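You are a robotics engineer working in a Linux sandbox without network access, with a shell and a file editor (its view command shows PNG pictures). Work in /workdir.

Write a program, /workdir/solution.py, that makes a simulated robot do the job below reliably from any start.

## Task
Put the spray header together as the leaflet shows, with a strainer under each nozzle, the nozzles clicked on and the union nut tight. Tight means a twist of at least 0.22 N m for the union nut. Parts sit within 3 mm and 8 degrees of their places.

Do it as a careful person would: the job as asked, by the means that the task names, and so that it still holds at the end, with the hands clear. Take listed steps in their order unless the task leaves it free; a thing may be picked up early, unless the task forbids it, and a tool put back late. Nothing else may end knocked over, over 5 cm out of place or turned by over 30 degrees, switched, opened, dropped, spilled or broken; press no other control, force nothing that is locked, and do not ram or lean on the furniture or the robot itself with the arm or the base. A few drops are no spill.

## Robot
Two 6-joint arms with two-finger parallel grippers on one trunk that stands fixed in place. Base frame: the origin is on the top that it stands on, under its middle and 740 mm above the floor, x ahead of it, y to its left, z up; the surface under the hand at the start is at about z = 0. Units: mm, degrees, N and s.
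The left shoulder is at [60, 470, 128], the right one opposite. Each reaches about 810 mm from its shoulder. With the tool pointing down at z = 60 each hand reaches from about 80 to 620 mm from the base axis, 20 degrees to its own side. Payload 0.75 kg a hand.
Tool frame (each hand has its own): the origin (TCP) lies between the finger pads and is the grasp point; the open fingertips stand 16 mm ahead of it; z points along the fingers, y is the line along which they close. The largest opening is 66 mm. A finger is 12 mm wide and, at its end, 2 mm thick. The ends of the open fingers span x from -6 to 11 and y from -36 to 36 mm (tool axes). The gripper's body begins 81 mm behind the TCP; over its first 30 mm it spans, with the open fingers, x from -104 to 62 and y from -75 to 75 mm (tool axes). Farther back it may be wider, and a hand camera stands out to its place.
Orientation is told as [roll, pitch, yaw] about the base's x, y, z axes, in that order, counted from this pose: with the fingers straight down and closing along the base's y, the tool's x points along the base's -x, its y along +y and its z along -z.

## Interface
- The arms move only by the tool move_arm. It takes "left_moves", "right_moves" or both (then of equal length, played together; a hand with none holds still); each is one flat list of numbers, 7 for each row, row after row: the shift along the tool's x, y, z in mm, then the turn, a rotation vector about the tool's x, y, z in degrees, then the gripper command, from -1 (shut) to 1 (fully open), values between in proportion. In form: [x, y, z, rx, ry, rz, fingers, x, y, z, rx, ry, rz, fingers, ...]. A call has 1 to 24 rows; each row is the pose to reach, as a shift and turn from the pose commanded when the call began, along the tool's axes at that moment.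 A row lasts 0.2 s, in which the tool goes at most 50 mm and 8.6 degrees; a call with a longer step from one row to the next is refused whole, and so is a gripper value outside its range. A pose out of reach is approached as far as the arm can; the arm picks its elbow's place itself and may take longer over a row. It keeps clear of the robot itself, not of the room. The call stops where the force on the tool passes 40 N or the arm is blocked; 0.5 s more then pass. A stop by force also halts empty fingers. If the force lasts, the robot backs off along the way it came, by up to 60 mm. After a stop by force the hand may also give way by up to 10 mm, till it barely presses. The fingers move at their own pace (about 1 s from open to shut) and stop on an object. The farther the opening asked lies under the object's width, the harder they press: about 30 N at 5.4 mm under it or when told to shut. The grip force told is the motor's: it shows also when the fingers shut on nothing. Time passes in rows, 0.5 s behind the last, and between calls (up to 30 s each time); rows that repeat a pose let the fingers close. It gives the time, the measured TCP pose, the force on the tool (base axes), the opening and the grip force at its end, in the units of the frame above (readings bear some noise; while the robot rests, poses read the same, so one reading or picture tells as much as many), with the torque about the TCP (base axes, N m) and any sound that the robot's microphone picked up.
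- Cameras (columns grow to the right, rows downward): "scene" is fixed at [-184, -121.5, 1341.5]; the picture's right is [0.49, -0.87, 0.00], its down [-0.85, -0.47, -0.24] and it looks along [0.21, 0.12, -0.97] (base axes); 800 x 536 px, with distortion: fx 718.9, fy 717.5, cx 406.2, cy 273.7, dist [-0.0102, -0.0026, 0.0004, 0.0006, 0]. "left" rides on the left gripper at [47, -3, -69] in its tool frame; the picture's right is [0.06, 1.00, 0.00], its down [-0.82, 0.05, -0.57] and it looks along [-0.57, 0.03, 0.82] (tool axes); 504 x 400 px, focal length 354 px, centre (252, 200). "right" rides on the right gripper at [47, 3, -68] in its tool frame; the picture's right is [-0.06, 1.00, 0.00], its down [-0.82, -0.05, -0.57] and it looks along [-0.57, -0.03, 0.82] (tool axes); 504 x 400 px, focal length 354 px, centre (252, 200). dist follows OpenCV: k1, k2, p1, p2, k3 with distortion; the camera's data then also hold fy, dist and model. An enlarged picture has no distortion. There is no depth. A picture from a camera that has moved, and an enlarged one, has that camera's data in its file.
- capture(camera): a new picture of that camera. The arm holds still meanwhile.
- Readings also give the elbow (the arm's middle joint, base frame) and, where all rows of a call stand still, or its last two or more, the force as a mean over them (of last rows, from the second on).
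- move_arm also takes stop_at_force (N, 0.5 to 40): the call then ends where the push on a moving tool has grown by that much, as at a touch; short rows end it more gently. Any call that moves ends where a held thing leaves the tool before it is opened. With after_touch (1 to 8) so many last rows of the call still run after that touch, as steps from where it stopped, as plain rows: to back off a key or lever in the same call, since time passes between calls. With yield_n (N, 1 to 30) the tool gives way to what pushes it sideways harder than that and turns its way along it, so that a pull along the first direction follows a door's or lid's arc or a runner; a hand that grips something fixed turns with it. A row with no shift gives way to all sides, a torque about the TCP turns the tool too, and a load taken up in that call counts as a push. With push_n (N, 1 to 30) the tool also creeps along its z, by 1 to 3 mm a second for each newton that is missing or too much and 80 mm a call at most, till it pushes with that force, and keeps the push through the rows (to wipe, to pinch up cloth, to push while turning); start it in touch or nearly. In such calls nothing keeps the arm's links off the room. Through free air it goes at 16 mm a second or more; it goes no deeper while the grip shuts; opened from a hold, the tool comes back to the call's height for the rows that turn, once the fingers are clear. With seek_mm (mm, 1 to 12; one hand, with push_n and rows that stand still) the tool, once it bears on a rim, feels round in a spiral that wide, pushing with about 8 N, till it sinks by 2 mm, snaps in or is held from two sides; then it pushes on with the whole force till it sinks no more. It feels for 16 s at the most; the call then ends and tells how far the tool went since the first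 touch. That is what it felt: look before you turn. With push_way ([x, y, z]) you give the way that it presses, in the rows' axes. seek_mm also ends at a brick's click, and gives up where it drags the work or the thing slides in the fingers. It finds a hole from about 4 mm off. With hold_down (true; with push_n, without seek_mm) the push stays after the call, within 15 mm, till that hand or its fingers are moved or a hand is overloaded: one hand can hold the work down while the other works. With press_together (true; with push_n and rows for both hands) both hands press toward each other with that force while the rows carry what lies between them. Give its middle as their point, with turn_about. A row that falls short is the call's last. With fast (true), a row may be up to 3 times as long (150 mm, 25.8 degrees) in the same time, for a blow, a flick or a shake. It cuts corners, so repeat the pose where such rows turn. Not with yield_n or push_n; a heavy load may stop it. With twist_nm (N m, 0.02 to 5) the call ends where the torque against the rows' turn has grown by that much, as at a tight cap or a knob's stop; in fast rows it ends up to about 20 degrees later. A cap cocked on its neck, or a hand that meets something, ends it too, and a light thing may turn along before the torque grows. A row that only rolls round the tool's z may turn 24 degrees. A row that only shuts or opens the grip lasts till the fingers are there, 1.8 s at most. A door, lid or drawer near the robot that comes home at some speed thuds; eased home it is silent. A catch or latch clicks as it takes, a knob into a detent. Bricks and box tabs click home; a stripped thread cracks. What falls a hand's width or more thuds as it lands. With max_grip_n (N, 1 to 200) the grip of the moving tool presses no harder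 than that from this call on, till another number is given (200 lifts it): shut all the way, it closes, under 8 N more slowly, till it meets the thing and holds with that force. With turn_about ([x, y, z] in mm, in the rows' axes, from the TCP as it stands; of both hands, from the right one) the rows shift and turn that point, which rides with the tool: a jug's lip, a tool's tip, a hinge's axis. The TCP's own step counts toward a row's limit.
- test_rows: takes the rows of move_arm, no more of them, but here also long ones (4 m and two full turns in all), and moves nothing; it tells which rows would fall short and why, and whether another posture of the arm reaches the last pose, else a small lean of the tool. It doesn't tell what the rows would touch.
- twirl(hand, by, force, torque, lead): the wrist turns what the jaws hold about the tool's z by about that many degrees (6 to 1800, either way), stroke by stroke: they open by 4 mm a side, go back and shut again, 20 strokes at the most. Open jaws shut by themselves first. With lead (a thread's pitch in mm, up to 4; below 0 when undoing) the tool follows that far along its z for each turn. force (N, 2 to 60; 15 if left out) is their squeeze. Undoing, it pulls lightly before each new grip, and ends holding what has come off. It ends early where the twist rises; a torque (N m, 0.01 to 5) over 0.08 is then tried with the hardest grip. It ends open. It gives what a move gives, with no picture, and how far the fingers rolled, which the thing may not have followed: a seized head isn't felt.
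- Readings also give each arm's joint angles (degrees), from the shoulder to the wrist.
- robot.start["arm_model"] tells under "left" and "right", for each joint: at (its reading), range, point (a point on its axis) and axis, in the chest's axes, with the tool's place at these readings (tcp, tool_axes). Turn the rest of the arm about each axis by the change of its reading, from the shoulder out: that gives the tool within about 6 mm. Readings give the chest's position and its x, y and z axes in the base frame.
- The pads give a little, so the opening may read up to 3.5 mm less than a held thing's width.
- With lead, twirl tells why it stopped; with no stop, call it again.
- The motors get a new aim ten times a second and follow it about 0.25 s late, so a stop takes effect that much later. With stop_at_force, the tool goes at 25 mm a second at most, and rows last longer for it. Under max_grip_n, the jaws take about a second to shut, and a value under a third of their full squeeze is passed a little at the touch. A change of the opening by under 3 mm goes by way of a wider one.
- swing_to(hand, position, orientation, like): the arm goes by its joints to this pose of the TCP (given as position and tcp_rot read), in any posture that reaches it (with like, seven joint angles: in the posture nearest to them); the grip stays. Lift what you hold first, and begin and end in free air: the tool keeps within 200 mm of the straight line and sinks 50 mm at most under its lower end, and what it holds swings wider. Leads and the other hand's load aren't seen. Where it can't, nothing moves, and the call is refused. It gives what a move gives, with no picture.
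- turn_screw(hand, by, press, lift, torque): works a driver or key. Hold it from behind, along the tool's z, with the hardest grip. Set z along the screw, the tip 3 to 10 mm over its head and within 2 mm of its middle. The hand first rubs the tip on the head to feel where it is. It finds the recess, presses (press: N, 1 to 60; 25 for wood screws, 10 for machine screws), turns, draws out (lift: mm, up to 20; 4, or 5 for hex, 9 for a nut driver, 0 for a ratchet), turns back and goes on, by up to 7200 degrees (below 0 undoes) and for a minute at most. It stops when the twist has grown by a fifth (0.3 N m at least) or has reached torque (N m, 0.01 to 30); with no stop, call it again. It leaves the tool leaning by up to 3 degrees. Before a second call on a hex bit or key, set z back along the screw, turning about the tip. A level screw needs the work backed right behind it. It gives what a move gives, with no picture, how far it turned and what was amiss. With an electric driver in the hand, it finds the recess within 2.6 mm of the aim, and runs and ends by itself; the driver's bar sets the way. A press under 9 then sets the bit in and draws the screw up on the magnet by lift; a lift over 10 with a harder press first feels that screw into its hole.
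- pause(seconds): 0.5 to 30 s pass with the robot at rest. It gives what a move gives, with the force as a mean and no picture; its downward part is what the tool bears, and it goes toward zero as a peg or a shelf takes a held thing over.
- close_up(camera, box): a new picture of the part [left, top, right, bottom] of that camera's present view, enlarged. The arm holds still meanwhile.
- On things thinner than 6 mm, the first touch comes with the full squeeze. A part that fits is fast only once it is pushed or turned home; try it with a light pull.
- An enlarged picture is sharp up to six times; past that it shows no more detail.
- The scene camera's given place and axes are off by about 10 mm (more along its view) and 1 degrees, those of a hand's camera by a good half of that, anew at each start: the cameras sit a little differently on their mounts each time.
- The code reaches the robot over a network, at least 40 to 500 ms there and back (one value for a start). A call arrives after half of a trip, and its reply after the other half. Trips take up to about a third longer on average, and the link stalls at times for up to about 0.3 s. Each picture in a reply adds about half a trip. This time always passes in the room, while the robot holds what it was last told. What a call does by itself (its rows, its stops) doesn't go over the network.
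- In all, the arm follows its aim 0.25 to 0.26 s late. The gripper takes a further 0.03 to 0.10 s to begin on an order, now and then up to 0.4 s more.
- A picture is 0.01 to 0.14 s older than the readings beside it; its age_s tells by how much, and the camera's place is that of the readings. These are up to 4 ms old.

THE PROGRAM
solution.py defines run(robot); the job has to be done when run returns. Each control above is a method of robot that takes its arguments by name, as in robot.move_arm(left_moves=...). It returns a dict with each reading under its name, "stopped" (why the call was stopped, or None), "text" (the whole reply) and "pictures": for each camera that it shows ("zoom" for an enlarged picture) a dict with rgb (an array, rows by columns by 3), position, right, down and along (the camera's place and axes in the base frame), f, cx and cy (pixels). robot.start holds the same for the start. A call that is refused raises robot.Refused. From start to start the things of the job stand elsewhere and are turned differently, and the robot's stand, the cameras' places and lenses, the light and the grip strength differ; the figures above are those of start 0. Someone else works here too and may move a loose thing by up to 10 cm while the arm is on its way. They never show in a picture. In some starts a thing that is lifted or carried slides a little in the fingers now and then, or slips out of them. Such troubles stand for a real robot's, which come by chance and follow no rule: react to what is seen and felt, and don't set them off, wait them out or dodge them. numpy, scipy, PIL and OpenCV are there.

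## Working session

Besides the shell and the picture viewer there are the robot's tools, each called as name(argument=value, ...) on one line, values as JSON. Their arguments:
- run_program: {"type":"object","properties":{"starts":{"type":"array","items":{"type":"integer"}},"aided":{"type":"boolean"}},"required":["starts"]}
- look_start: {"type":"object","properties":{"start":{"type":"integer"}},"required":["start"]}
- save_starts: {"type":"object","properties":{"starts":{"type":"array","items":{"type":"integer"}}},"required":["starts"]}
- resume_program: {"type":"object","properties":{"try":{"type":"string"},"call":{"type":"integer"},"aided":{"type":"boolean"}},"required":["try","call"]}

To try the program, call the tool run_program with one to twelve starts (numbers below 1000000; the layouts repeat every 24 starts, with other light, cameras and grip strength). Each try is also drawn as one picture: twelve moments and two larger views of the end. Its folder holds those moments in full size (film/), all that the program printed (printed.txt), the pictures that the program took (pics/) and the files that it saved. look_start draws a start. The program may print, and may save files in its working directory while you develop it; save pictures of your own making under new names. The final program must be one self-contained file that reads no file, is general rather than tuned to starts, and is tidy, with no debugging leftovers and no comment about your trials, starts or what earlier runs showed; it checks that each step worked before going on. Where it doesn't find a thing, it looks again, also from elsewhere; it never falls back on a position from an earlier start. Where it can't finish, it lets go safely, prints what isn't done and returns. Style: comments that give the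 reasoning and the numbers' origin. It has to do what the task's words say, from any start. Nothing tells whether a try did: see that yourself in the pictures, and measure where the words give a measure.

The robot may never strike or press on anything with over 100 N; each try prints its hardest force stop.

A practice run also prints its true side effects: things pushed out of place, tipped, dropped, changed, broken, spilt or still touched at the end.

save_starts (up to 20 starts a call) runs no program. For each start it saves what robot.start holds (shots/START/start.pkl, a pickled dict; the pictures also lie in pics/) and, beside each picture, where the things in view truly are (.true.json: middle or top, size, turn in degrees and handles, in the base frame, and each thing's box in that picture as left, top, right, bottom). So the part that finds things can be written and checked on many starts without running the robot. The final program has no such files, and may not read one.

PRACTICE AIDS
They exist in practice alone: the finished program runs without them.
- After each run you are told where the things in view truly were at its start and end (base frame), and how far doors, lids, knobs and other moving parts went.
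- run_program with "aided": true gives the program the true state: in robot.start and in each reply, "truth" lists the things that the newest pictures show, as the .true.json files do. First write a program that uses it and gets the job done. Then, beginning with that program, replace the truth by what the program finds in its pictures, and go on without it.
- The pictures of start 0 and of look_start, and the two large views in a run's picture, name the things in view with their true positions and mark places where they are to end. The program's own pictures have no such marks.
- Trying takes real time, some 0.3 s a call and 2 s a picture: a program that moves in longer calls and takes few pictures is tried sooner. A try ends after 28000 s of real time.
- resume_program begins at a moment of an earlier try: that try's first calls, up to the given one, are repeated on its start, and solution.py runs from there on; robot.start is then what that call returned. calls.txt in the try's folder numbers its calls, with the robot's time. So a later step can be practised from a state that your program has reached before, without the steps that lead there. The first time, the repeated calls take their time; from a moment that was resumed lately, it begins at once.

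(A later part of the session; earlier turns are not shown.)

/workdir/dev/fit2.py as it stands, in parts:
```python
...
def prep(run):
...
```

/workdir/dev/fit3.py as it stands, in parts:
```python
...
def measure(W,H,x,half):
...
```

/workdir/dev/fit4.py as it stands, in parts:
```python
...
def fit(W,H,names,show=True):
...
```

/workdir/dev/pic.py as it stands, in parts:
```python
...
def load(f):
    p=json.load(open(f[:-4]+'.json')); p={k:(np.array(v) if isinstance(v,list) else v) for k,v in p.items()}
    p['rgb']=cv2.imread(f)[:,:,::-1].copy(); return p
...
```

```bash
cd /workdir; cat > dev/fit5.py <<'E'
import sys; sys.path[:0]=['dev','.']
from fit4 import *
import fit3
for run in ('runs/007_start0','runs/007_start3'):
    V,H,S=prep(run)
    for h in('left','right'):
        W=[v for v in V if v['h']==h]; _,H,S,x=pickle.load(open(f'{run}/meas_{h}.pkl','rb')); print(run,h)
        fit3.measure(W,H,x,2); pickle.dump((W,H,S,x),open(f'{run}/measall_{h}.pkl','wb'))
        base=['off','he','her','hdr']
        for ex in (['sin','cos'],['sin','cos','bl'],['sin2','cos2','bl'],['sin','cos','sin2','cos2','bl'],['sin','cos','comp','bl']):
            X,r,vi,fi=fit(W,H,base+ex,True)
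        if run[-1]=='0':
          X,r,vi,fi=fit(W,H,base+['sin','cos'],False)
          W=[v for v in W if v['ob']]
          for k,v in enumerate(W):
            print(k,v['f'][-13:],v['q'],v['sg'].round(),'res',r[vi==k].mean(0),'sd',r[vi==k].std(0),(vi==k).sum())
E
python3 dev/fit5.py
```

```text
runs/007_start0 left
   ['sin', 'cos'] med [0.17 0.21] p90 [0.48 0.65] cost 692 sin=[-0.06  0.72 -0.46 -1.67 -2.55 -0.05] cos=[-0.48  1.83  0.44  0.28  1.26  0.27]
   ['sin', 'cos', 'bl'] med [0.17 0.17] p90 [0.52 0.53] cost 627 sin=[-0.03  0.75 -0.64 -1.32 -2.3  -0.05] cos=[-0.55  1.91  0.4   0.11  1.43  0.2 ] bl=[-0.01  0.    0.01 -0.02  0.04 -0.08]
   ['sin2', 'cos2', 'bl'] med [0.19 0.18] p90 [0.56 0.56] cost 663 sin2=[-0.26  0.43  0.17 -0.68  0.68 -0.01] cos2=[-0.06  0.34  0.23  0.28  0.73  0.04] bl=[-0.01 -0.    0.01 -0.03  0.05 -0.11]
   ['sin', 'cos', 'sin2', 'cos2', 'bl'] med [0.17 0.16] p90 [0.44 0.47] cost 564 sin=[ 0.01  1.54 -0.24 -0.58 -0.56  0.61] cos=[-0.31 -0.23  0.52  0.02  1.85  1.03] sin2=[-0.17 -0.44 -0.   -0.41 -0.2  -0.46] cos2=[ 0.02  0.78  0.03 -0.01  0.66 -0.11] bl=[-0.01  0.01  0.   -0.02  0.03 -0.06]
   ['sin', 'cos', 'comp', 'bl'] med [0.16 0.16] p90 [0.55 0.49] cost 589 sin=[-0.36  0.11 -0.28 -0.11 -1.69 -0.1 ] cos=[-0.67  1.11  0.53 -0.09  1.    0.17] comp=[ 0.    0.04 -0.47  1.17  0.94 -0.  ] bl=[-0.01  0.    0.   -0.02  0.03 -0.07]
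   ['sin', 'cos'] med [0.17 0.21] p90 [0.48 0.65] cost 692
0 /017_left.png [ 69.16   0.53 114.03  -2.89  64.51 127.01] [ 1.  1.  1. -1. -1.  1.] res [0.06 0.69] sd [0.06 0.27] 3
1 /021_left.png [ 67.33  14.1   87.05  -2.77  77.9  -31.97] [-1.  1. -1. -1.  1. -1.] res [-0.12  0.27] sd [0.32 0.27] 3
2 /024_left.png [ 69.46  -0.71 112.43   2.92  65.35  35.74] [ 1. -1.  1.  1. -1.  1.] res [-0.13  0.03] sd [0.03 0.06] 4
3 /026_left.png [76.18 17.84 76.45  1.29 90.82  8.72] [ 1.  1. -1. -1.  1. -1.] res [-0.09 -0.11] sd [0.21 0.2 ] 6
4 /028_left.png [61.36  7.14 97.56  4.2  81.32  4.46] [-1. -1.  1.  1. -1. -1.] res [-0.06  0.43] sd [0.1  0.35] 4
5 /031_left.png [76.73 34.75 51.33  5.27 94.01 94.63] [ 1.  1. -1.  1.  1.  1.] res [0.12 0.36] sd [0.11 0.27] 5
6 /033_left.png [ 75.03  10.06  95.15  -3.51  78.78 -23.67] [-1. -1.  1. -1. -1. -1.] res [-0.17 -0.08] sd [0.33 0.21] 5
7 /036_left.png [75.23 19.76 71.09  2.12 90.59 49.09] [-0.  1. -1.  1.  1.  1.] res [0.02 0.04] sd [0.28 0.27] 6
8 /038_left.png [ 76.29  -1.09 104.45   3.47  72.57  98.44] [ 1. -1.  1.  1. -1.  1.] res [0.19 0.04] sd [0.2  0.07] 4
9 /040_left.png [ 81.61  47.34  23.5    1.23 112.89 111.13] [ 1.  1. -1. -1.  1.  1.] res [ 0.01 -0.05] sd [0.14 0.14] 5
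10 /043_left.png [ 81.91  47.57  29.43  -2.48 107.53  88.01] [ 1.  1.  1. -1. -1. -1.] res [-0.04 -0.29] sd [0.05 0.22] 4
11 /045_left.png [ 79.22  11.2   85.9   -3.11  80.13 130.41] [-1. -1.  1. -1. -1.  1.] res [-0.72 -0.1 ] sd [0.35 0.3 ] 6
12 /049_left.png [ 66.91  16.64  82.29  -3.96  84.42 -32.49] [-1.  1. -1. -1.  1. -1.] res [-0.33 -0.61] sd [0.23 0.22] 4
13 /051_left.png [ 64.14  -8.02 112.56  -3.78  72.24   4.56] [-1. -1.  1. -0. -1.  1.] res [0.01 0.19] sd [0.15 0.14] 4
14 /053_left.png [ 69.45  25.06  63.6    1.72  89.34 -13.81] [ 1.  1. -1.  1.  1. -1.] res [ 0.07 -1.36] sd [0.16 0.38] 3
15 /055_left.png [ 69.32  27.07  69.03   2.94  84.08 -31.36] [ 0.  1.  1.  1. -1. -1.] res [0.22 0.51] sd [0.11 0.15] 3
16 /058_left.png [77.95 10.76 97.21 -0.62 75.21 87.7 ] [ 1. -1.  1. -1. -1.  1.] res [-0.15  0.61] sd [0.18 0.11] 3
17 /060_left.png [69.06  0.1  99.59 -1.97 76.93 22.53] [-1. -1.  1. -1.  1. -1.] res [ 0.22 -0.31] sd [0.14 0.32] 5
18 /062_left.png [ 66.89  28.22  70.3    1.1   85.24 -29.42] [-1.  1. -1.  1.  1. -1.] res [0.28 0.08] sd [0.14 0.12] 3
19 /065_left.png [74.77 29.21 67.18 -1.76 84.22 33.72] [ 1.  1. -1. -1. -1.  1.] res [0.   0.58] sd [0.04 0.05] 2
20 /067_left.png [ 69.    -6.47 109.22  -0.8   75.66  26.05] [-1. -1.  1.  1. -1. -1.] res [-0.28  0.66] sd [0.2  0.27] 5
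21 /069_left.png [76.49 22.02 80.3   2.56 77.86 12.82] [ 1.  1. -1.  1.  1. -1.] res [ 0.17 -0.17] sd [0.15 0.18] 5
22 /073_left.png [ 70.9    6.54 105.67   0.47  68.47  70.58] [-1. -1.  1. -1. -1. -1.] res [ 0.18 -0.2 ] sd [0.12 0.16] 3
23 /075_left.png [ 69.75   6.57 105.18   0.47  68.63  69.34] [-1. -1. -1. -1. -0. -1.] res [-0.41 -0.07] sd [0.3  0.16] 3
24 /077_left.png [ 69.79   6.58 105.14   0.47  68.65  69.38] [-1. -1. -1. -1. -0. -1.] res [-0.37 -0.01] sd [0.32 0.13] 3
25 /079_left.png [ 70.65   6.58 105.19   0.47  68.6   70.14] [ 1. -1. -1. -1. -0.  1.] res [-0.13 -0.11] sd [0.2  0.09] 3
26 /081_left.png [ 71.68   6.46 105.7    0.48  68.52  71.16] [ 1. -1.  1. -1. -0.  1.] res [-0.11  0.2 ] sd [0.03 0.11] 2
27 /084_left.png [ 72.98   6.05 106.24   0.46  68.47  72.57] [ 1. -1.  1. -1. -1.  1.] res [0.22 0.11] sd [0.1  0.11] 2
28 /086_left.png [ 73.02   6.04 106.3    0.47  68.42  72.61] [ 1. -1.  1. -1. -1.  1.] res [0.16 0.02] sd [0.11 0.03] 2
29 /088_left.png [ 72.24   6.06 106.28   0.35  68.41  71.87] [-1. -1.  1. -1. -1. -1.] res [-0.01 -0.31] sd [0.05 0.08] 2
30 /090_left.png [ 71.83   5.33 107.19   0.45  68.25  71.41] [-1. -1.  1. -1. -1. -1.] res [0.14 0.1 ] sd [0.09 0.11] 2
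31 /092_left.png [ 71.39   4.02 108.92   0.38  67.71  71.  ] [-1. -1.  1. -1. -1. -1.] res [-0.5   0.26] sd [0.06 0.05] 2
32 /094_left.png [ 71.38   3.91 109.1    0.38  67.63  70.99] [-1. -1.  1. -1. -1. -1.] res [ 0.26 -0.04] sd [0.15 0.07] 2
33 /097_left.png [ 71.46   4.15 107.97   0.38  67.9   71.07] [-1. -0. -1. -1. -0. -1.] res [ 0.2  -0.08] sd [0.24 0.08] 3
34 /099_left.png [ 71.91   5.3  106.57   0.38  68.14  71.43] [ 1.  1. -1. -1.  0.  1.] res [ 0.25 -0.09] sd [0.05 0.07] 2
35 /101_left.png [ 72.18   6.64 104.65   0.38  68.72  71.8 ] [ 1.  1. -1. -1.  1.  1.] res [ 0.36 -0.15] sd [0.03 0.11] 2
36 /103_left.png [ 72.17   6.68 104.58   0.38  68.75  71.8 ] [ 1.  1. -1. -1.  1.  1.] res [0.08 0.07] sd [0.04 0.13] 2
37 /105_left.png [ 72.18   6.63 105.59   0.35  68.52  71.81] [ 1.  1.  1. -1.  0.  1.] res [0.03 0.03] sd [0.13 0.06] 2
38 /107_left.png [ 72.17   5.99 105.56   0.42  69.62  71.77] [ 1. -1.  1. -1.  1.  1.] res [-0.23 -0.3 ] sd [0.09 0.16] 2
39 /110_left.png [ 72.17   5.38 104.85   0.42  70.94  71.79] [ 1. -1. -1. -1.  1.  1.] res [-0.25  0.02] sd [0.25 0.06] 3
40 /112_left.png [ 72.18   5.4  104.77   0.42  71.01  71.8 ] [ 1. -1. -1. -1.  1.  1.] res [-0.18 -0.03] sd [0.36 0.26] 3
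41 /114_left.png [ 72.15   5.4  104.8    0.44  69.94  71.66] [ 1. -1. -1. -1. -1.  1.] res [ 0.1  -0.16] sd [0.39 0.24] 3
42 /116_left.png [ 72.17   5.38 105.66   0.41  68.55  71.78] [ 1. -1.  1. -1. -1.  1.] res [ 0.36 -0.18] sd [0.15 0.13] 2
43 /118_left.png [ 72.2    5.85 106.6    0.34  67.01  71.83] [ 1.  1.  1. -1. -1.  1.] res [-0.23 -0.2 ] sd [0.12 0.14] 2
44 /120_left.png [ 72.16   5.86 106.64   0.41  67.1   71.76] [ 1.  1.  1. -1. -1.  1.] res [-0.03 -0.07] sd [0.03 0.06] 2
45 /123_left.png [ 72.14   5.93 106.56   0.42  68.05  71.74] [ 1.  1.  1. -1.  1.  1.] res [ 0.03 -0.36] sd [0.1  0.02] 2
runs/007_start0 right
   ['sin', 'cos'] med [0.18 0.16] p90 [0.62 0.44] cost 483 sin=[-0.35  0.18 -0.31 -0.21  0.99  0.07] cos=[ 0.71  0.49 -0.33 -0.71 -0.04  0.36]
   ['sin', 'cos', 'bl'] med [0.19 0.15] p90 [0.57 0.45] cost 462 sin=[-0.23  0.31 -0.25  0.39  0.91  0.09] cos=[ 0.82  0.54 -0.46 -0.5  -0.28  0.29] bl=[ 0.   -0.01 -0.01 -0.03 -0.   -0.06]
   ['sin2', 'cos2', 'bl'] med [0.21 0.15] p90 [0.66 0.43] cost 460 sin2=[ 0.37  0.27 -0.26  0.21 -0.1   0.1 ] cos2=[ 0.17  0.21  0.02 -0.46 -0.45  0.08] bl=[ 0.   -0.01 -0.01 -0.02 -0.01 -0.09]
   ['sin', 'cos', 'sin2', 'cos2', 'bl'] med [0.2  0.15] p90 [0.61 0.44] cost 450 sin=[-0.17  0.16  0.24  0.17  0.26 -0.32] cos=[ 0.34  0.15 -0.11 -0.39  0.13 -0.01] sin2=[ 0.18  0.18 -0.21  0.13 -0.18  0.21] cos2=[ 0.27  0.19  0.13 -0.48 -0.41 -0.06] bl=[ 0.01 -0.01 -0.01 -0.02 -0.   -0.05]
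   ['sin', 'cos', 'comp', 'bl'] med [0.2  0.15] p90 [0.55 0.41] cost 451 sin=[-0.26 -1.08 -0.5   0.35  1.05  0.09] cos=[ 0.78  0.87 -0.57 -0.43 -0.15  0.3 ] comp=[-0.    0.24 -0.06  0.02 -0.39 -0.  ] bl=[ 0.   -0.01 -0.02 -0.03 -0.01 -0.06]
   ['sin', 'cos'] med [0.18 0.16] p90 [0.62 0.44] cost 483
0 139_right.png [ 77.9   36.57  58.5   -1.52  88.38 -17.76] [ 1.  1. -1. -1. -1. -1.] res [ 0.42 -0.42] sd [0.15 0.28] 3
1 142_right.png [74.62 29.75 62.12 -1.18 90.   26.58] [-1. -1.  1.  0.  1.  1.] res [0.66 0.36] sd [0.35 0.31] 3
2 144_right.png [78.56 25.25 61.01  2.24 93.11  9.25] [ 1. -1. -1.  1.  1. -1.] res [ 0.24 -0.02] sd [0.22 0.11] 6
3 146_right.png [73.02 24.52 63.58  3.42 88.7  66.37] [-1. -1.  1.  1. -1.  1.] res [ 0.05 -0.13] sd [0.09 0.11] 4
4 149_right.png [75.22 33.58 63.13  0.99 81.27 -2.16] [ 1.  1. -0. -1. -1. -1.] res [0.07 0.08] sd [0.13 0.14] 3
5 151_right.png [75.11 25.5  66.6  -4.74 94.21  4.02] [ 1. -1.  1. -1.  1.  1.] res [0.5  0.58] sd [0.24 0.32] 6
6 153_right.png [77.14 23.46 80.55  3.9  80.42 51.05] [ 1. -1.  1.  1. -1.  1.] res [-0.02 -0.25] sd [0.16 0.23] 3
7 155_right.png [69.93 19.95 87.41 -3.44 75.69 25.69] [-1. -1.  1. -1. -1. -1.] res [ 0.12 -0.42] sd [0. 0.] 1
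8 158_right.png [ 72.94  23.88  76.68   1.28  81.43 -26.09] [ 1.  1. -1.  1.  1. -1.] res [-0.23 -0.26] sd [0.16 0.1 ] 4
9 160_right.png [75.2  21.52 79.86 -1.67 83.12 81.37] [ 1. -1.  1. -1.  1.  1.] res [-0.48  0.1 ] sd [0.13 0.09] 2
10 162_right.png [77.2  17.99 88.43  1.87 78.04 31.37] [ 1. -1.  1.  1. -1. -1.] res [-0.25  0.07] sd [0.11 0.07] 3
11 165_right.png [ 73.41   8.51  88.89  -6.67  85.14 -26.32] [-1. -1.  1. -1.  1. -1.] res [-0.14  0.01] sd [0.14 0.09] 4
12 167_right.png [72.56 34.13 62.87  0.25 87.38 25.84] [-1.  1. -1.  1.  1.  1.] res [-0.48  0.32] sd [0. 0.] 1
13 169_right.png [81.21 18.15 74.24 -5.39 91.2  74.72] [ 1. -1.  1. -1.  1.  1.] res [-0.05 -0.3 ] sd [0.08 0.09] 4
14 171_right.png [76.34 19.85 74.46  1.07 91.22 69.25] [-1.  1.  1.  1.  1. -1.] res [-0.83  0.38] sd [0.   0.13] 3
15 174_right.png [ 75.02  18.64  92.92   3.87  65.59 122.89] [-1. -1.  1.  1. -1.  1.] res [-0.54 -0.16] sd [0.03 0.11] 2
16 176_right.png [79.82 38.52 45.7   0.13 96.15 47.99] [ 1.  1. -1. -1.  1. -1.] res [-0.26 -0.06] sd [0.32 0.14] 5
17 178_right.png [ 69.    33.92  50.99  -1.48  96.   -31.19] [-1. -1.  1. -1.  1. -1.] res [ 0.03 -0.12] sd [0.2  0.08] 6
18 181_right.png [ 74.86  31.38  62.76  -0.15  83.92 123.55] [ 1. -1.  1.  1. -1.  1.] res [ 0.08 -0.14] sd [0.16 0.12] 6
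19 183_right.png [ 71.64  11.65  97.88   7.96  66.84 -23.8 ] [-1. -1.  1.  1. -1. -1.] res [0.13 0.11] sd [0.26 0.05] 3
20 185_right.png [ 70.85   6.33  96.48  -1.57  70.81 -28.56] [-1. -1. -1. -1.  1. -1.] res [1.86 0.04] sd [0.3  0.13] 3
21 187_right.png [ 78.62  38.76  39.09  -3.09 105.04   5.79] [ 1.  1. -1. -1.  1.  1.] res [-0.31  0.11] sd [0.17 0.13] 6
22 191_right.png [75.75 28.66 73.19  0.15 79.43 76.08] [-1. -1.  1.  1. -1. -0.] res [ 0.1  -0.02] sd [0. 0.] 1
23 193_right.png [74.87 28.6  73.01  0.24 79.28 75.18] [-1. -1.  0.  1. -1. -1.] res [-0.21  0.03] sd [0. 0.] 1
24 195_right.png [74.91 28.63 72.89  0.24 79.36 75.12] [-1. -1.  0.  1. -1. -1.] res [0.06 0.28] sd [0.03 0.15] 2
25 197_right.png [75.59 28.59 72.96  0.24 79.33 75.71] [ 1. -1.  0.  1. -1.  1.] res [0.05 0.39] sd [0. 0.] 1
26 199_right.png [76.54 28.56 73.4   0.16 79.32 76.57] [ 1. -1.  1.  1. -1.  1.] res [-0.14 -0.16] sd [0. 0.] 1
27 201_right.png [77.48 28.24 74.12  0.19 78.91 77.6 ] [ 1. -1.  1.  1. -1.  1.] res [0.07 0.27] sd [0.09 0.02] 2
28 203_right.png [77.41 28.19 74.16  0.19 78.92 77.64] [ 1. -1.  1.  1. -1.  1.] res [-0.01 -0.67] sd [0.01 0.09] 2
29 205_right.png [76.78 28.07 74.29  0.18 78.91 77.11] [-1. -1.  1.  1. -1. -1.] res [-0.19 -0.05] sd [0. 0.] 1
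30 207_right.png [76.76 28.54 71.72  0.25 79.79 77.07] [-1.  1. -1.  1.  1. -1.] res [-0.27 -0.1 ] sd [0. 0.] 1
31 210_right.png [76.88 30.13 68.93  0.22 81.1  77.1 ] [-1.  1. -1.  1.  1. -1.] res [-0.16  0.32] sd [0. 0.] 1
32 212_right.png [76.89 30.15 68.98  0.2  81.11 77.12] [-1.  1. -1.  1.  1. -1.] res [0.18 0.26] sd [0. 0.] 1
33 214_right.png [76.88 30.11 70.77  0.27 80.41 77.09] [-1.  1.  1.  1. -1. -1.] res [0.12 0.29] sd [0. 0.] 1
34 216_right.png [76.86 28.48 73.47  0.18 79.32 77.08] [-1. -1.  1.  1. -1. -1.] res [0.44 0.01] sd [0.05 0.11] 2
35 218_right.png [76.6  27.03 75.75  0.19 78.39 76.82] [-1. -1.  1.  1. -1. -1.] res [0.32 0.35] sd [0. 0.] 1
36 220_right.png [76.59 26.89 75.99  0.19 78.3  76.81] [-1. -1.  1.  1. -1. -1.] res [-0.14  0.07] sd [0. 0.] 1
37 222_right.png [76.57 26.89 74.39  0.25 78.78 76.79] [-1. -1. -1.  1.  1. -1.] res [-0.06 -0.07] sd [0. 0.] 1
38 224_right.png [76.57 26.95 73.47  0.25 80.05 76.79] [-1. -1. -1.  1.  1. -1.] res [-0.22 -0.06] sd [0. 0.] 1
39 226_right.png [76.58 26.97 72.63  0.26 81.28 76.7 ] [-1. -1. -1.  1.  1. -1.] res [ 0.1 -0.1] sd [0. 0.] 1
40 228_right.png [76.57 26.91 72.68  0.28 81.2  76.79] [-1. -1. -1.  1.  1. -1.] res [ 0.04 -0.1 ] sd [0. 0.] 1
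41 231_right.png [76.59 26.89 72.7   0.25 80.46 76.82] [-1. -1. -1.  1. -1. -1.] res [ 0.09 -0.11] sd [0. 0.] 1
42 233_right.png [76.6  26.96 73.59  0.22 79.19 76.82] [-1. -1.  1.  1. -1. -1.] res [-0.03  0.31] sd [0. 0.] 1
43 235_right.png [76.58 27.3  74.36  0.24 77.98 76.79] [-1.  0.  1.  1. -1. -1.] res [-0.15  0.33] sd [0. 0.] 1
44 237_right.png [76.58 27.29 74.42  0.24 77.94 76.79] [-1.  0.  1.  1. -1. -1.] res [ 0.01 -0.09] sd [0. 0.] 1
45 239_right.png [76.57 27.29 74.28  0.28 78.8  76.78] [-1.  0.  0.  1.  1. -1.] res [0.17 0.32] sd [0. 0.] 1
runs/007_start3 left
   ['sin', 'cos'] med [0.13 0.2 ] p90 [0.38 0.45] cost 552 sin=[ 0.15  0.1  -0.44 -0.75  0.12 -0.24] cos=[-0.21  0.11  0.1  -0.1   0.61  0.04]
   ['sin', 'cos', 'bl'] med [0.12 0.2 ] p90 [0.4  0.44] cost 528 sin=[ 0.16  0.09 -0.38 -0.78  0.09 -0.29] cos=[-0.21  0.16  0.1  -0.09  0.62  0.05] bl=[-0.    0.   -0.01  0.   -0.    0.03]
   ['sin2', 'cos2', 'bl'] med [0.12 0.2 ] p90 [0.4  0.43] cost 532 sin2=[-0.13  0.04  0.04 -0.34  0.29 -0.04] cos2=[-0.04  0.02  0.11 -0.2   0.05  0.16] bl=[-0.    0.   -0.01  0.   -0.    0.02]
   ['sin', 'cos', 'sin2', 'cos2', 'bl'] med [0.12 0.2 ] p90 [0.4  0.43] cost 525 sin=[ 0.05  0.22 -0.08 -0.35 -0.04 -0.34] cos=[-0.06 -0.03  0.3  -0.1   0.25 -0.08] sin2=[-0.07 -0.03 -0.1  -0.25  0.21  0.06] cos2=[-0.07  0.12  0.07 -0.11  0.03  0.04] bl=[-0.    0.   -0.01  0.   -0.    0.03]
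   ['sin', 'cos', 'comp', 'bl'] med [0.12 0.19] p90 [0.4  0.43] cost 524 sin=[ 0.11 -0.19 -0.36 -0.16 -0.09 -0.31] cos=[-0.21  0.16  0.06 -0.11  0.59  0.04] comp=[-0.    0.06  0.    0.99  0.19 -0.  ] bl=[-0.    0.   -0.01  0.   -0.    0.03]
runs/007_start3 right
   ['sin', 'cos'] med [0.1  0.15] p90 [0.31 0.37] cost 418 sin=[-0.46  0.69 -0.77 -0.91  0.18 -0.07] cos=[-0.56  1.01  0.23 -0.12  0.8   0.04]
   ['sin', 'cos', 'bl'] med [0.1  0.15] p90 [0.29 0.35] cost 393 sin=[-0.43  0.71 -0.81 -0.88  0.05 -0.08] cos=[-0.55  1.06  0.25 -0.04  0.87  0.07] bl=[-0.   -0.01  0.01 -0.01  0.02  0.02]
   ['sin2', 'cos2', 'bl'] med [0.1  0.14] p90 [0.28 0.34] cost 368 sin2=[-0.34  0.43  0.07 -0.41  0.44  0.01] cos2=[ 0.11  0.24  0.36 -0.18 -0.03  0.1 ] bl=[-0.   -0.01  0.01 -0.    0.01  0.  ]
   ['sin', 'cos', 'sin2', 'cos2', 'bl'] med [0.1  0.14] p90 [0.27 0.33] cost 364 sin=[-0.07  0.23  0.12 -0.34 -0.05  0.05] cos=[-0.22  0.19 -0.17 -0.04  0.57  0.  ] sin2=[-0.23  0.34  0.15 -0.26  0.17 -0.  ] cos2=[ 0.1   0.23  0.43 -0.17 -0.07  0.12] bl=[-0.   -0.01  0.01 -0.01  0.01 -0.  ]
   ['sin', 'cos', 'comp', 'bl'] med [0.1  0.14] p90 [0.27 0.35] cost 383 sin=[-0.32 -0.43 -0.63 -0.11  0.06 -0.09] cos=[-0.53  0.94  0.27 -0.05  0.68  0.07] comp=[ 0.    0.19 -0.23  1.07  0.64  0.  ] bl=[-0.   -0.01  0.01 -0.01  0.01  0.02]
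```

```bash
cd /workdir && ls . dev runs && cat dev/lib0.py && cat dev/kin.py && cat dev/pic.py && cat dev/v1.py
```

```text
.:
dev
pics
runs
shots
solution.py
start0
tmp
tools_montage.py

dev:
a1.py
a2.py
e1.py
e2.py
e3.py
fit1.py
fit2.py
fit3.py
fit4.py
fit5.py
geo.py
kin.py
lib0.py
pic.py
v1.py

runs:
002_start1
004_start4
005_start0
006_start0
007_start0
007_start3
import numpy as np, cv2, pickle, time
from scipy.spatial.transform import Rotation as Rot
R0=np.diag([-1.,1.,-1.])
def rpy(r): return Rot.from_euler('xyz',r,degrees=True).as_matrix()@R0
def rotvec(R): return Rot.from_matrix(R).as_rotvec(degrees=True)
class Bot:
    def __init__(s,robot):
        s.r=robot; s.last=dict(robot.start); s.log=[]; s.grip={'left':1.,'right':1.}; s.n=0
        s.log.append(('start',{}, {k:v for k,v in robot.start.items() if k!='pictures'}))
    def call(s,name,**k):
        o=getattr(s.r,name)(**k); s.n+=1
        s.last.update(o)
        d={a:b for a,b in o.items() if a!='pictures'}
        d['pictures']={c:{a:b for a,b in p.items() if a!='rgb'} for c,p in o.get('pictures',{}).items()}
        s.log.append((name,k,d))
        return o
    def save(s): pickle.dump(s.log,open('log.pkl','wb'))
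    def pos(s,h): return np.array(s.last[h+'_position'])
    def rot(s,h): return rpy(s.last[h+'_tcp_rot'])
    def rel(s,h,d,dR=None,speed=40,grip=None,hold=0,**k):
        R=s.rot(h); t=R.T@np.array(d,float)
        w=np.zeros(3) if dR is None else R.T@np.array(dR,float)
        if grip is not None: s.grip[h]=grip
        n=int(max(1,np.ceil(np.linalg.norm(t)/speed),np.ceil(np.linalg.norm(w)/8)))
        assert n+hold<=24,n
        rows=[]
        for i in list(range(1,n+1))+[n]*hold: rows+=list(t*i/n)+list(w*i/n)+[s.grip[h]]
        return s.call('move_arm',**{h+'_moves':[float(x) for x in rows]},**k)
    def go(s,h,p,r=(0,0,0),it=1,**k):
        R=rpy(r) if np.shape(r)==(3,) else r
        for i in range(it):
            o=s.rel(h,np.array(p)-s.pos(h),rotvec(R@s.rot(h).T),**k)
        return o
    def show(s,h,tag=''):
        L=s.last
        print(s.n,tag,L['time'],L[h+'_position'],L[h+'_tcp_rot'],'F',L[h+'_wrist_force'],'M',L[h+'_moment'],'w',L[h+'_gripper_width'],L[h+'_finger_force'],L.get('stopped'))
import numpy as np
from scipy.spatial.transform import Rotation as Rot
R0=np.diag([-1.,1.,-1.])
def rpy(r): return Rot.from_euler('xyz',r,degrees=True).as_matrix()@R0
IDX=[0,1,3,4,5,6]
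class Kin:
    def __init__(s,m,chest):
        s.at=np.array(m['at'])[IDX]; s.pt=np.array(m['point'])[IDX]+chest; s.ax=np.array(m['axis'])[IDX]; s.ax/=np.linalg.norm(s.ax,axis=1)[:,None]
        s.p=np.array(m['tcp'])+chest; A=np.array(m['tool_axes']).T; u,_,v=np.linalg.svd(A); s.R=u@v
    def fk(s,q,jac=False):
        R=np.eye(3); t=np.zeros(3); P=[];A=[]
        for i in range(6):
            P.append(R@s.pt[i]+t); A.append(R@s.ax[i])
            Ri=Rot.from_rotvec(s.ax[i]*np.radians(q[i]-s.at[i])).as_matrix()
            t=R@(s.pt[i]-Ri@s.pt[i])+t; R=R@Ri
        p=R@s.p+t; R=R@s.R
        if jac:
            J=np.array([np.r_[np.cross(a,p-o),a] for a,o in zip(A,P)]).T
            return p,R,J
        return p,R
    def ik(s,p,R,q):
        q=np.array(q,float)
        for i in range(30):
            p1,R1,J=s.fk(q,True)
            e=np.r_[p-p1,Rot.from_matrix(R@R1.T).as_rotvec()]
            d=np.degrees(np.linalg.solve(J,e)); q+=d*min(1,15/max(abs(d).max(),1e-9))
            if abs(d).max()<1e-4: break
        return q
import json,cv2,numpy as np
def load(f):
    p=json.load(open(f[:-4]+'.json')); p={k:(np.array(v) if isinstance(v,list) else v) for k,v in p.items()}
    p['rgb']=cv2.imread(f)[:,:,::-1].copy(); return p
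def proj(p,P):
    v=np.asarray(P,float)-p['position']; z=v@p['along']
    return np.stack([p['cx']+p['f']*(v@p['right'])/z,p['cy']+p.get('fy',p['f'])*(v@p['down'])/z],-1)
def rect(p,c,yaw,z,w,h,s):
    xs=(np.arange(int(w*s))/s-w/2); ys=-(np.arange(int(h*s))/s-h/2)
    X,Y=np.meshgrid(xs,ys); a=np.radians(yaw)
    P=np.stack([c[0]+X*np.cos(a)-Y*np.sin(a),c[1]+X*np.sin(a)+Y*np.cos(a),np.full_like(X,z)],-1)
    uv=proj(p,P).astype(np.float32)
    return cv2.remap(p['rgb'],uv[...,0],uv[...,1],cv2.INTER_CUBIC)
import numpy as np, cv2
UP=np.array([0,0,1.])
def unit(v): return v/np.linalg.norm(v,axis=-1,keepdims=True)
def turn(v): return cv2.Rodrigues(np.radians(np.asarray(v,float)))[0]
def sample(img,uv):
    uv=np.asarray(uv,np.float32); flat=uv.reshape(-1,2); n=len(flat)
    pad=np.zeros((-(-n//1024)*1024,2),np.float32); pad[:n]=flat
    out=cv2.remap(img,pad.reshape(-1,1024,2),None,cv2.INTER_LINEAR)
    return out.reshape(len(pad),-1)[:n].reshape(uv.shape[:-1]+img.shape[2:])
class View:
    def __init__(s,pic,c,R,off=0.5):
        s.rgb=pic['rgb']; s.c=c; s.R=R; s.f=pic['f']; s.mid=np.array([pic['cx'],pic['cy']])-off
        s.free=np.ones(s.rgb.shape[:2],np.float32)
        g=cv2.GaussianBlur(np.log(s.rgb.astype('f4')+20),(0,0),0.7)
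        gx=cv2.Scharr(g,cv2.CV_32F,1,0)/32; gy=cv2.Scharr(g,cv2.CV_32F,0,1)/32
        s.T=np.dstack([(gx*gx).mean(2),(gx*gy).mean(2),(gy*gy).mean(2)])
    def px(s,P):
        v=(P-s.c)@s.R; return s.mid+s.f*v[...,:2]/np.maximum(v[...,2:],1e-3)
    def on(s,uv,z):
        uv=np.asarray(uv,float); d=np.concatenate([(uv-s.mid)/s.f,np.ones(uv.shape[:-1]+(1,))],-1)@s.R.T
        return s.c+d*((z-s.c[2])/d[...,2:])
    def match(s,P,T,shifts,fine=False):
        n=unit(s.px(P+0.1*T)-s.px(P)); tx,ty=n.T.astype('f4')
        uv=s.px(P[None]+shifts[:,None]); J=sample(s.T,uv)
        across=J[...,0]*ty*ty-2*J[...,1]*tx*ty+J[...,2]*tx*tx; total=J[...,0]+J[...,2]
        w=sample(s.free,s.px(P))>0.99
        if w.sum()<5: return np.zeros(len(shifts))
        e=(2*across-total)/(total+0.012**2)
        if fine: e=e*(total+1e-9)**0.25
        return e[:,w].mean(1)
def rings(R,c,cam):
    P=[];T=[]
    for r,z,lo,hi in R:
        a=np.arctan2(*(cam-c)[1::-1])+np.radians(np.arange(-180,180,7.5)); k=np.abs(np.arange(-180,180,7.5)); a=a[(k>=lo)&(k<=hi)]
        P.append(np.c_[r*np.cos(a),r*np.sin(a),np.full(len(a),z)]+c); T.append(np.c_[-np.sin(a),np.cos(a),0*a])
    return np.vstack(P),np.vstack(T)
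def grid(half,step):
    a=np.arange(-round(half/step),round(half/step)+1)*step; X,Y=np.meshgrid(a,a); return np.c_[X.ravel(),Y.ravel(),0*X.ravel()]
PORT=[(6.5,-1,0,180),(7.5,0,0,180),(9.7,0,0,180)]
INLET=[(8.5,-1,0,180),(9.5,0,0,180),(15.7,0,0,180)]
def locate(v,R,c,half):
    for h,st,fine in((half,0.5,False),(0.6,0.15,True),(0.15,0.03,True)):
        P,T=rings(R,c,v.c); g=grid(h,st); m=v.match(P,T,g,fine); c=c+g[m.argmax()]
    P,T=rings(R,c,v.c)
    return c,v.match(P,T,np.zeros((1,3)))[0],(sample(v.free,v.px(P))>0.99).mean()
```

View /workdir/start0/pics/000_scene.png

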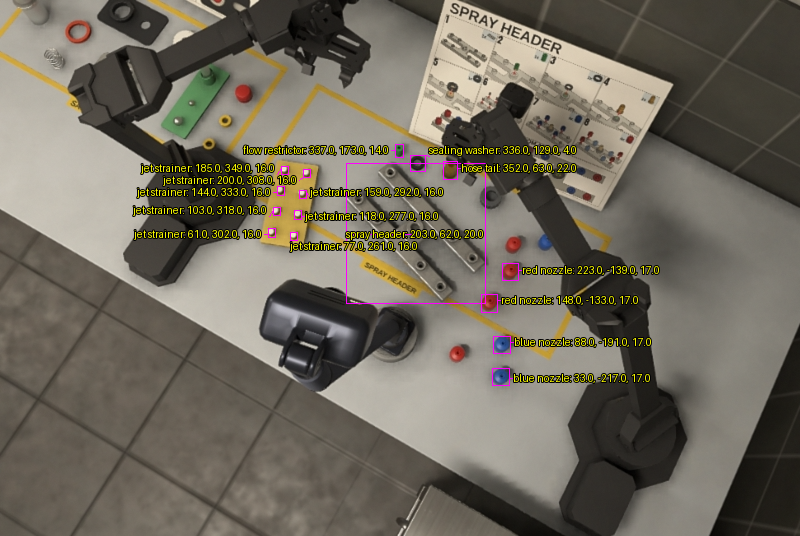

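```bash
cd /workdir && ls runs/007_start0/pics | head -30 && cat dev/e3.py && cat dev/fit4.py && cat dev/fit5.py | head -80
```

```text
000_left.json
000_left.png
000_right.json
000_right.png
000_scene.json
000_scene.png
004_left.json
004_left.png
007_left.json
007_left.png
009_left.json
009_left.png
011_left.json
011_left.png
014_left.json
014_left.png
017_left.json
017_left.png
021_left.json
021_left.png
024_left.json
024_left.png
026_left.json
026_left.png
028_left.json
028_left.png
031_left.json
031_left.png
033_left.json
033_left.png
def run(robot):
    b=Bot(robot)
    rng=np.random.default_rng(1)
    H=[t for t in robot.start['truth'] if t['name']=='spray header'][0]
    c=np.array(H['centre'][:2])
    b.go('right',[280,-330,260]); b.go('left',[280,330,260])
    for h,sg in (('left',1),('right',-1)):
        sh=np.array([60,470*sg])
        for g in (1,0.5,0,-0.5,-1):
            b.rel(h,[0,0,0],grip=g,hold=4); b.call('capture',camera=h)
        b.rel(h,[0,0,0],grip=1,hold=2)
        n=0
        while n<22:
            t=c+rng.uniform([-40,-120],[40,120])
            z=rng.uniform(85,200)
            az=np.degrees(np.arctan2(*(t-sh)[::-1]))
            yaw=np.clip(az+sg*rng.uniform(-40,130),-100,100)
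            a=np.radians(yaw)
            p=np.r_[t-np.array([np.cos(a),np.sin(a)])*(z-40)*0.35,z]
            if np.linalg.norm(p[:2]-sh)>540 or np.linalg.norm(p[:2])<140 or p[0]>270: continue
            n+=1
            r=[rng.uniform(-6,6),rng.uniform(-6,6),yaw]
            if abs(yaw-b.last[h+'_tcp_rot'][2])>150: b.go(h,b.pos(h),[0,0,0])
            b.go(h,p,r); b.show(h); b.call('capture',camera=h)
        b.go(h,[c[0]-30,c[1]+sg*60,110],[0,0,0])
        for ax in range(3):
            for st in (8,8,-3,-5,-8,-8,3,5):
                d=np.zeros(3); d[ax]=st
                b.rel(h,d); b.call('capture',camera=h)
        b.go(h,[280,330*sg,260])
    b.save()
import sys; sys.path[:0]=['dev','.']
from fit2 import *
def RV(v): return Rot.from_rotvec(v).as_matrix()
groups=dict(off=(6,3),he=(3,5),her=(3,1),comp=(6,np.array([0,.2,.2,1,1,0])),bl=(6,.3),baset=(3,3),baser=(3,.5),sin=(6,.5),cos=(6,.5),sin2=(6,.3),cos2=(6,.3),gain=(6,.01),link=(15,2),axis=(18,.5),f=(1,.02),k1=(1,.05),hdr=(3,.3))
def fit(W,H,names,show=True):
    W=[v for v in W if v['ob']]; K=W[0]['K']
    q=np.array([v['q'] for v in W]); tau=np.array([v['tau'] for v in W]); sg=np.array([v['sg'] for v in W])
    p0,R0_=zip(*[K.fk(a) for a in q]); p0=np.array(p0); R0_=np.array(R0_)
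    mc=np.einsum('nji,nj->ni',R0_,np.array([v['cp'] for v in W])-p0); mR=np.einsum('nji,njk->nik',R0_,np.array([v['cR'] for v in W]))
    vi=np.array([k for k,v in enumerate(W) for o in v['ob']]); fi=np.array([o[0] for v in W for o in v['ob']]); uv=np.array([o[1] for v in W for o in v['ob']])
    F0=feats(dict(a=62,b=118,w=42,hp=36))
    sig=np.concatenate([np.ones(groups[n][0])*groups[n][1] for n in names])
    def unpack(y):
        y=y*sig; X={n:np.zeros(g[0]) for n,g in groups.items()}; k=0
        for n in names: X[n]=y[k:k+groups[n][0]]; k+=groups[n][0]
        return X
    def res(y):
        X=unpack(y); r=np.radians(q)
        a=np.radians(q-K.at+X['off']+X['comp']*tau+X['bl']*sg+X['sin']*np.sin(r)+X['cos']*np.cos(r)+X['sin2']*np.sin(2*r)+X['cos2']*np.cos(2*r)+X['gain']*(q-q.mean(0)))
        B=RV(np.radians(X['baser'])); R=np.tile(B,(len(W),1,1)); t=np.tile(K.pt[0]-B@K.pt[0]+X['baset'],(len(W),1))
        for i in range(6):
            Ri=RV(a[:,i:i+1]*(RV(np.radians(X['axis'][3*i:3*i+3]))@K.ax[i]))
            t=t+np.einsum('nij,nj->ni',R,K.pt[i]-Ri@K.pt[i]); R=R@Ri
            if i<5: t=t+R@X['link'][3*i:3*i+3]
        p=R@K.p+t; R=R@K.R
        cp=p+np.einsum('nij,nj->ni',R,mc+X['he']); cR=R@mR@RV(np.radians(X['her']))
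        F=F0@RV([0,0,np.radians(H['yaw']+X['hdr'][2])]).T+np.r_[np.array(H['centre'][:2])+X['hdr'][:2],0]
        c=np.einsum('nji,nj->ni',cR[vi],F[fi]-cp[vi]); n=c[:,:2]/c[:,2:]
        return (np.array([251.5,199.5])+353.8*(1+X['f']+X['k1']*(n**2).sum(1,keepdims=True))*n-uv)*c[:,2:]/353.8
    def f(y):
        r=res(y).ravel(); sc=0.4; return np.r_[np.sign(r)*sc*np.sqrt(np.log1p((r/sc)**2))/0.12,y]
    o=least_squares(lambda y:np.r_[res(y).ravel(),y],np.zeros(len(sig)),max_nfev=10); o=least_squares(f,o.x,max_nfev=20)
    a=np.abs(res(o.x)); X=unpack(o.x)
    print('  ',names[4:],'med',np.median(a,0),'p90',np.percentile(a,90,axis=0),'cost',round(o.cost),*([f'{n}={X[n]}' for n in names[4:]] if show else []))
    return X,res(o.x),vi,fi
if __name__=='__main__':
  for run in ('runs/007_start0','runs/007_start3'):
    for h in('left','right'):
        W,H,S,x=pickle.load(open(f'{run}/meas_{h}.pkl','rb')); print(run,h)
        base=['off','he','her','hdr']
        for ex in ([],['comp'],['bl'],['baset','baser'],['sin','cos'],['sin2','cos2'],['gain'],['link'],['axis'],['f','k1']):
            fit(W,H,base+ex)
import sys; sys.path[:0]=['dev','.']
from fit4 import *
import fit3
for run in ('runs/007_start0','runs/007_start3'):
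    V,H,S=prep(run)
    for h in('left','right'):
        W=[v for v in V if v['h']==h]; _,H,S,x=pickle.load(open(f'{run}/meas_{h}.pkl','rb')); print(run,h)
        fit3.measure(W,H,x,2); pickle.dump((W,H,S,x),open(f'{run}/measall_{h}.pkl','wb'))
        base=['off','he','her','hdr']
        for ex in (['sin','cos'],['sin','cos','bl'],['sin2','cos2','bl'],['sin','cos','sin2','cos2','bl'],['sin','cos','comp','bl']):
            X,r,vi,fi=fit(W,H,base+ex,True)
        if run[-1]=='0':
          X,r,vi,fi=fit(W,H,base+['sin','cos'],False)
          W=[v for v in W if v['ob']]
          for k,v in enumerate(W):
            print(k,v['f'][-13:],v['q'],v['sg'].round(),'res',r[vi==k].mean(0),'sd',r[vi==k].std(0),(vi==k).sum())
```

```bash
cd /workdir && python tools_montage.py tmp/m.png 3 1 runs/007_start0/pics/004_left.png runs/007_start0/pics/007_left.png runs/007_start0/pics/009_left.png runs/007_start0/pics/011_left.png runs/007_start0/pics/014_left.png runs/007_start3/pics/004_left.png; grep -n capture runs/007_start0/calls.txt | head -5; cat tools_montage.py
```

```text
4:4 4.8 s capture
6:6 6.7 s capture
8:8 8.6 s capture
10:10 10.4 s capture
12:12 12.3 s capture
import cv2, numpy as np, sys
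def montage(files, out, cols, scale=1.0, labels=None):
    ims=[]
    for i,f in enumerate(files):
        im=cv2.imread(f) if isinstance(f,str) else f
        im=cv2.resize(im,None,fx=scale,fy=scale,interpolation=cv2.INTER_AREA if scale<1 else cv2.INTER_CUBIC)
        if labels: cv2.putText(im,str(labels[i]),(5,18),0,0.6,(0,255,255),2)
        ims.append(im)
    h=max(i.shape[0] for i in ims); w=max(i.shape[1] for i in ims)
    rows=(len(ims)+cols-1)//cols
    M=np.zeros((rows*h,cols*w,3),np.uint8)
    for k,im in enumerate(ims):
        M[k//cols*h:k//cols*h+im.shape[0],k%cols*w:k%cols*w+im.shape[1]]=im
    cv2.imwrite(out,M)
if __name__=='__main__':
    import os
    montage(sys.argv[4:],sys.argv[1],int(sys.argv[2]),float(sys.argv[3]),[os.path.basename(f)[:-4] for f in sys.argv[4:]])[ WARN:0@0.066] global loadsave.cpp:275 findDecoder imread_('runs/007_start3/pics/004_left.png'): can't open/read file: check file path/integrity
Traceback (most recent call last):
  File "/workdir/tools_montage.py", line 17, in <module>
    montage(sys.argv[4:],sys.argv[1],int(sys.argv[2]),float(sys.argv[3]),[os.path.basename(f)[:-4] for f in sys.argv[4:]])
    ~~~~~~~^^^^^^^^^^^^^^^^^^^^^^^^^^^^^^^^^^^^^^^^^^^^^^^^^^^^^^^^^^^^^^^^^^^^^^^^^^^^^^^^^^^^^^^^^^^^^^^^^^^^^^^^^^^^^^^
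  File "/workdir/tools_montage.py", line 6, in montage
    im=cv2.resize(im,None,fx=scale,fy=scale,interpolation=cv2.INTER_AREA if scale<1 else cv2.INTER_CUBIC)
cv2.error: OpenCV(4.12.0) /io/opencv/modules/imgproc/src/resize.cpp:4208: error: (-215:Assertion failed) !ssize.empty() in function 'resize'
```

View /workdir/tmp/m.png

```text
The path /workdir/tmp/m.png does not exist. Please provide a valid path.
```

```bash
cd /workdir && python tools_montage.py tmp/m.png 3 1 runs/007_start0/pics/004_left.png runs/007_start0/pics/007_left.png runs/007_start0/pics/009_left.png runs/007_start0/pics/011_left.png runs/007_start0/pics/014_left.png  $(ls runs/007_start3/pics/*_left.png | sed -n 2p)
```

```text
(no output)
```

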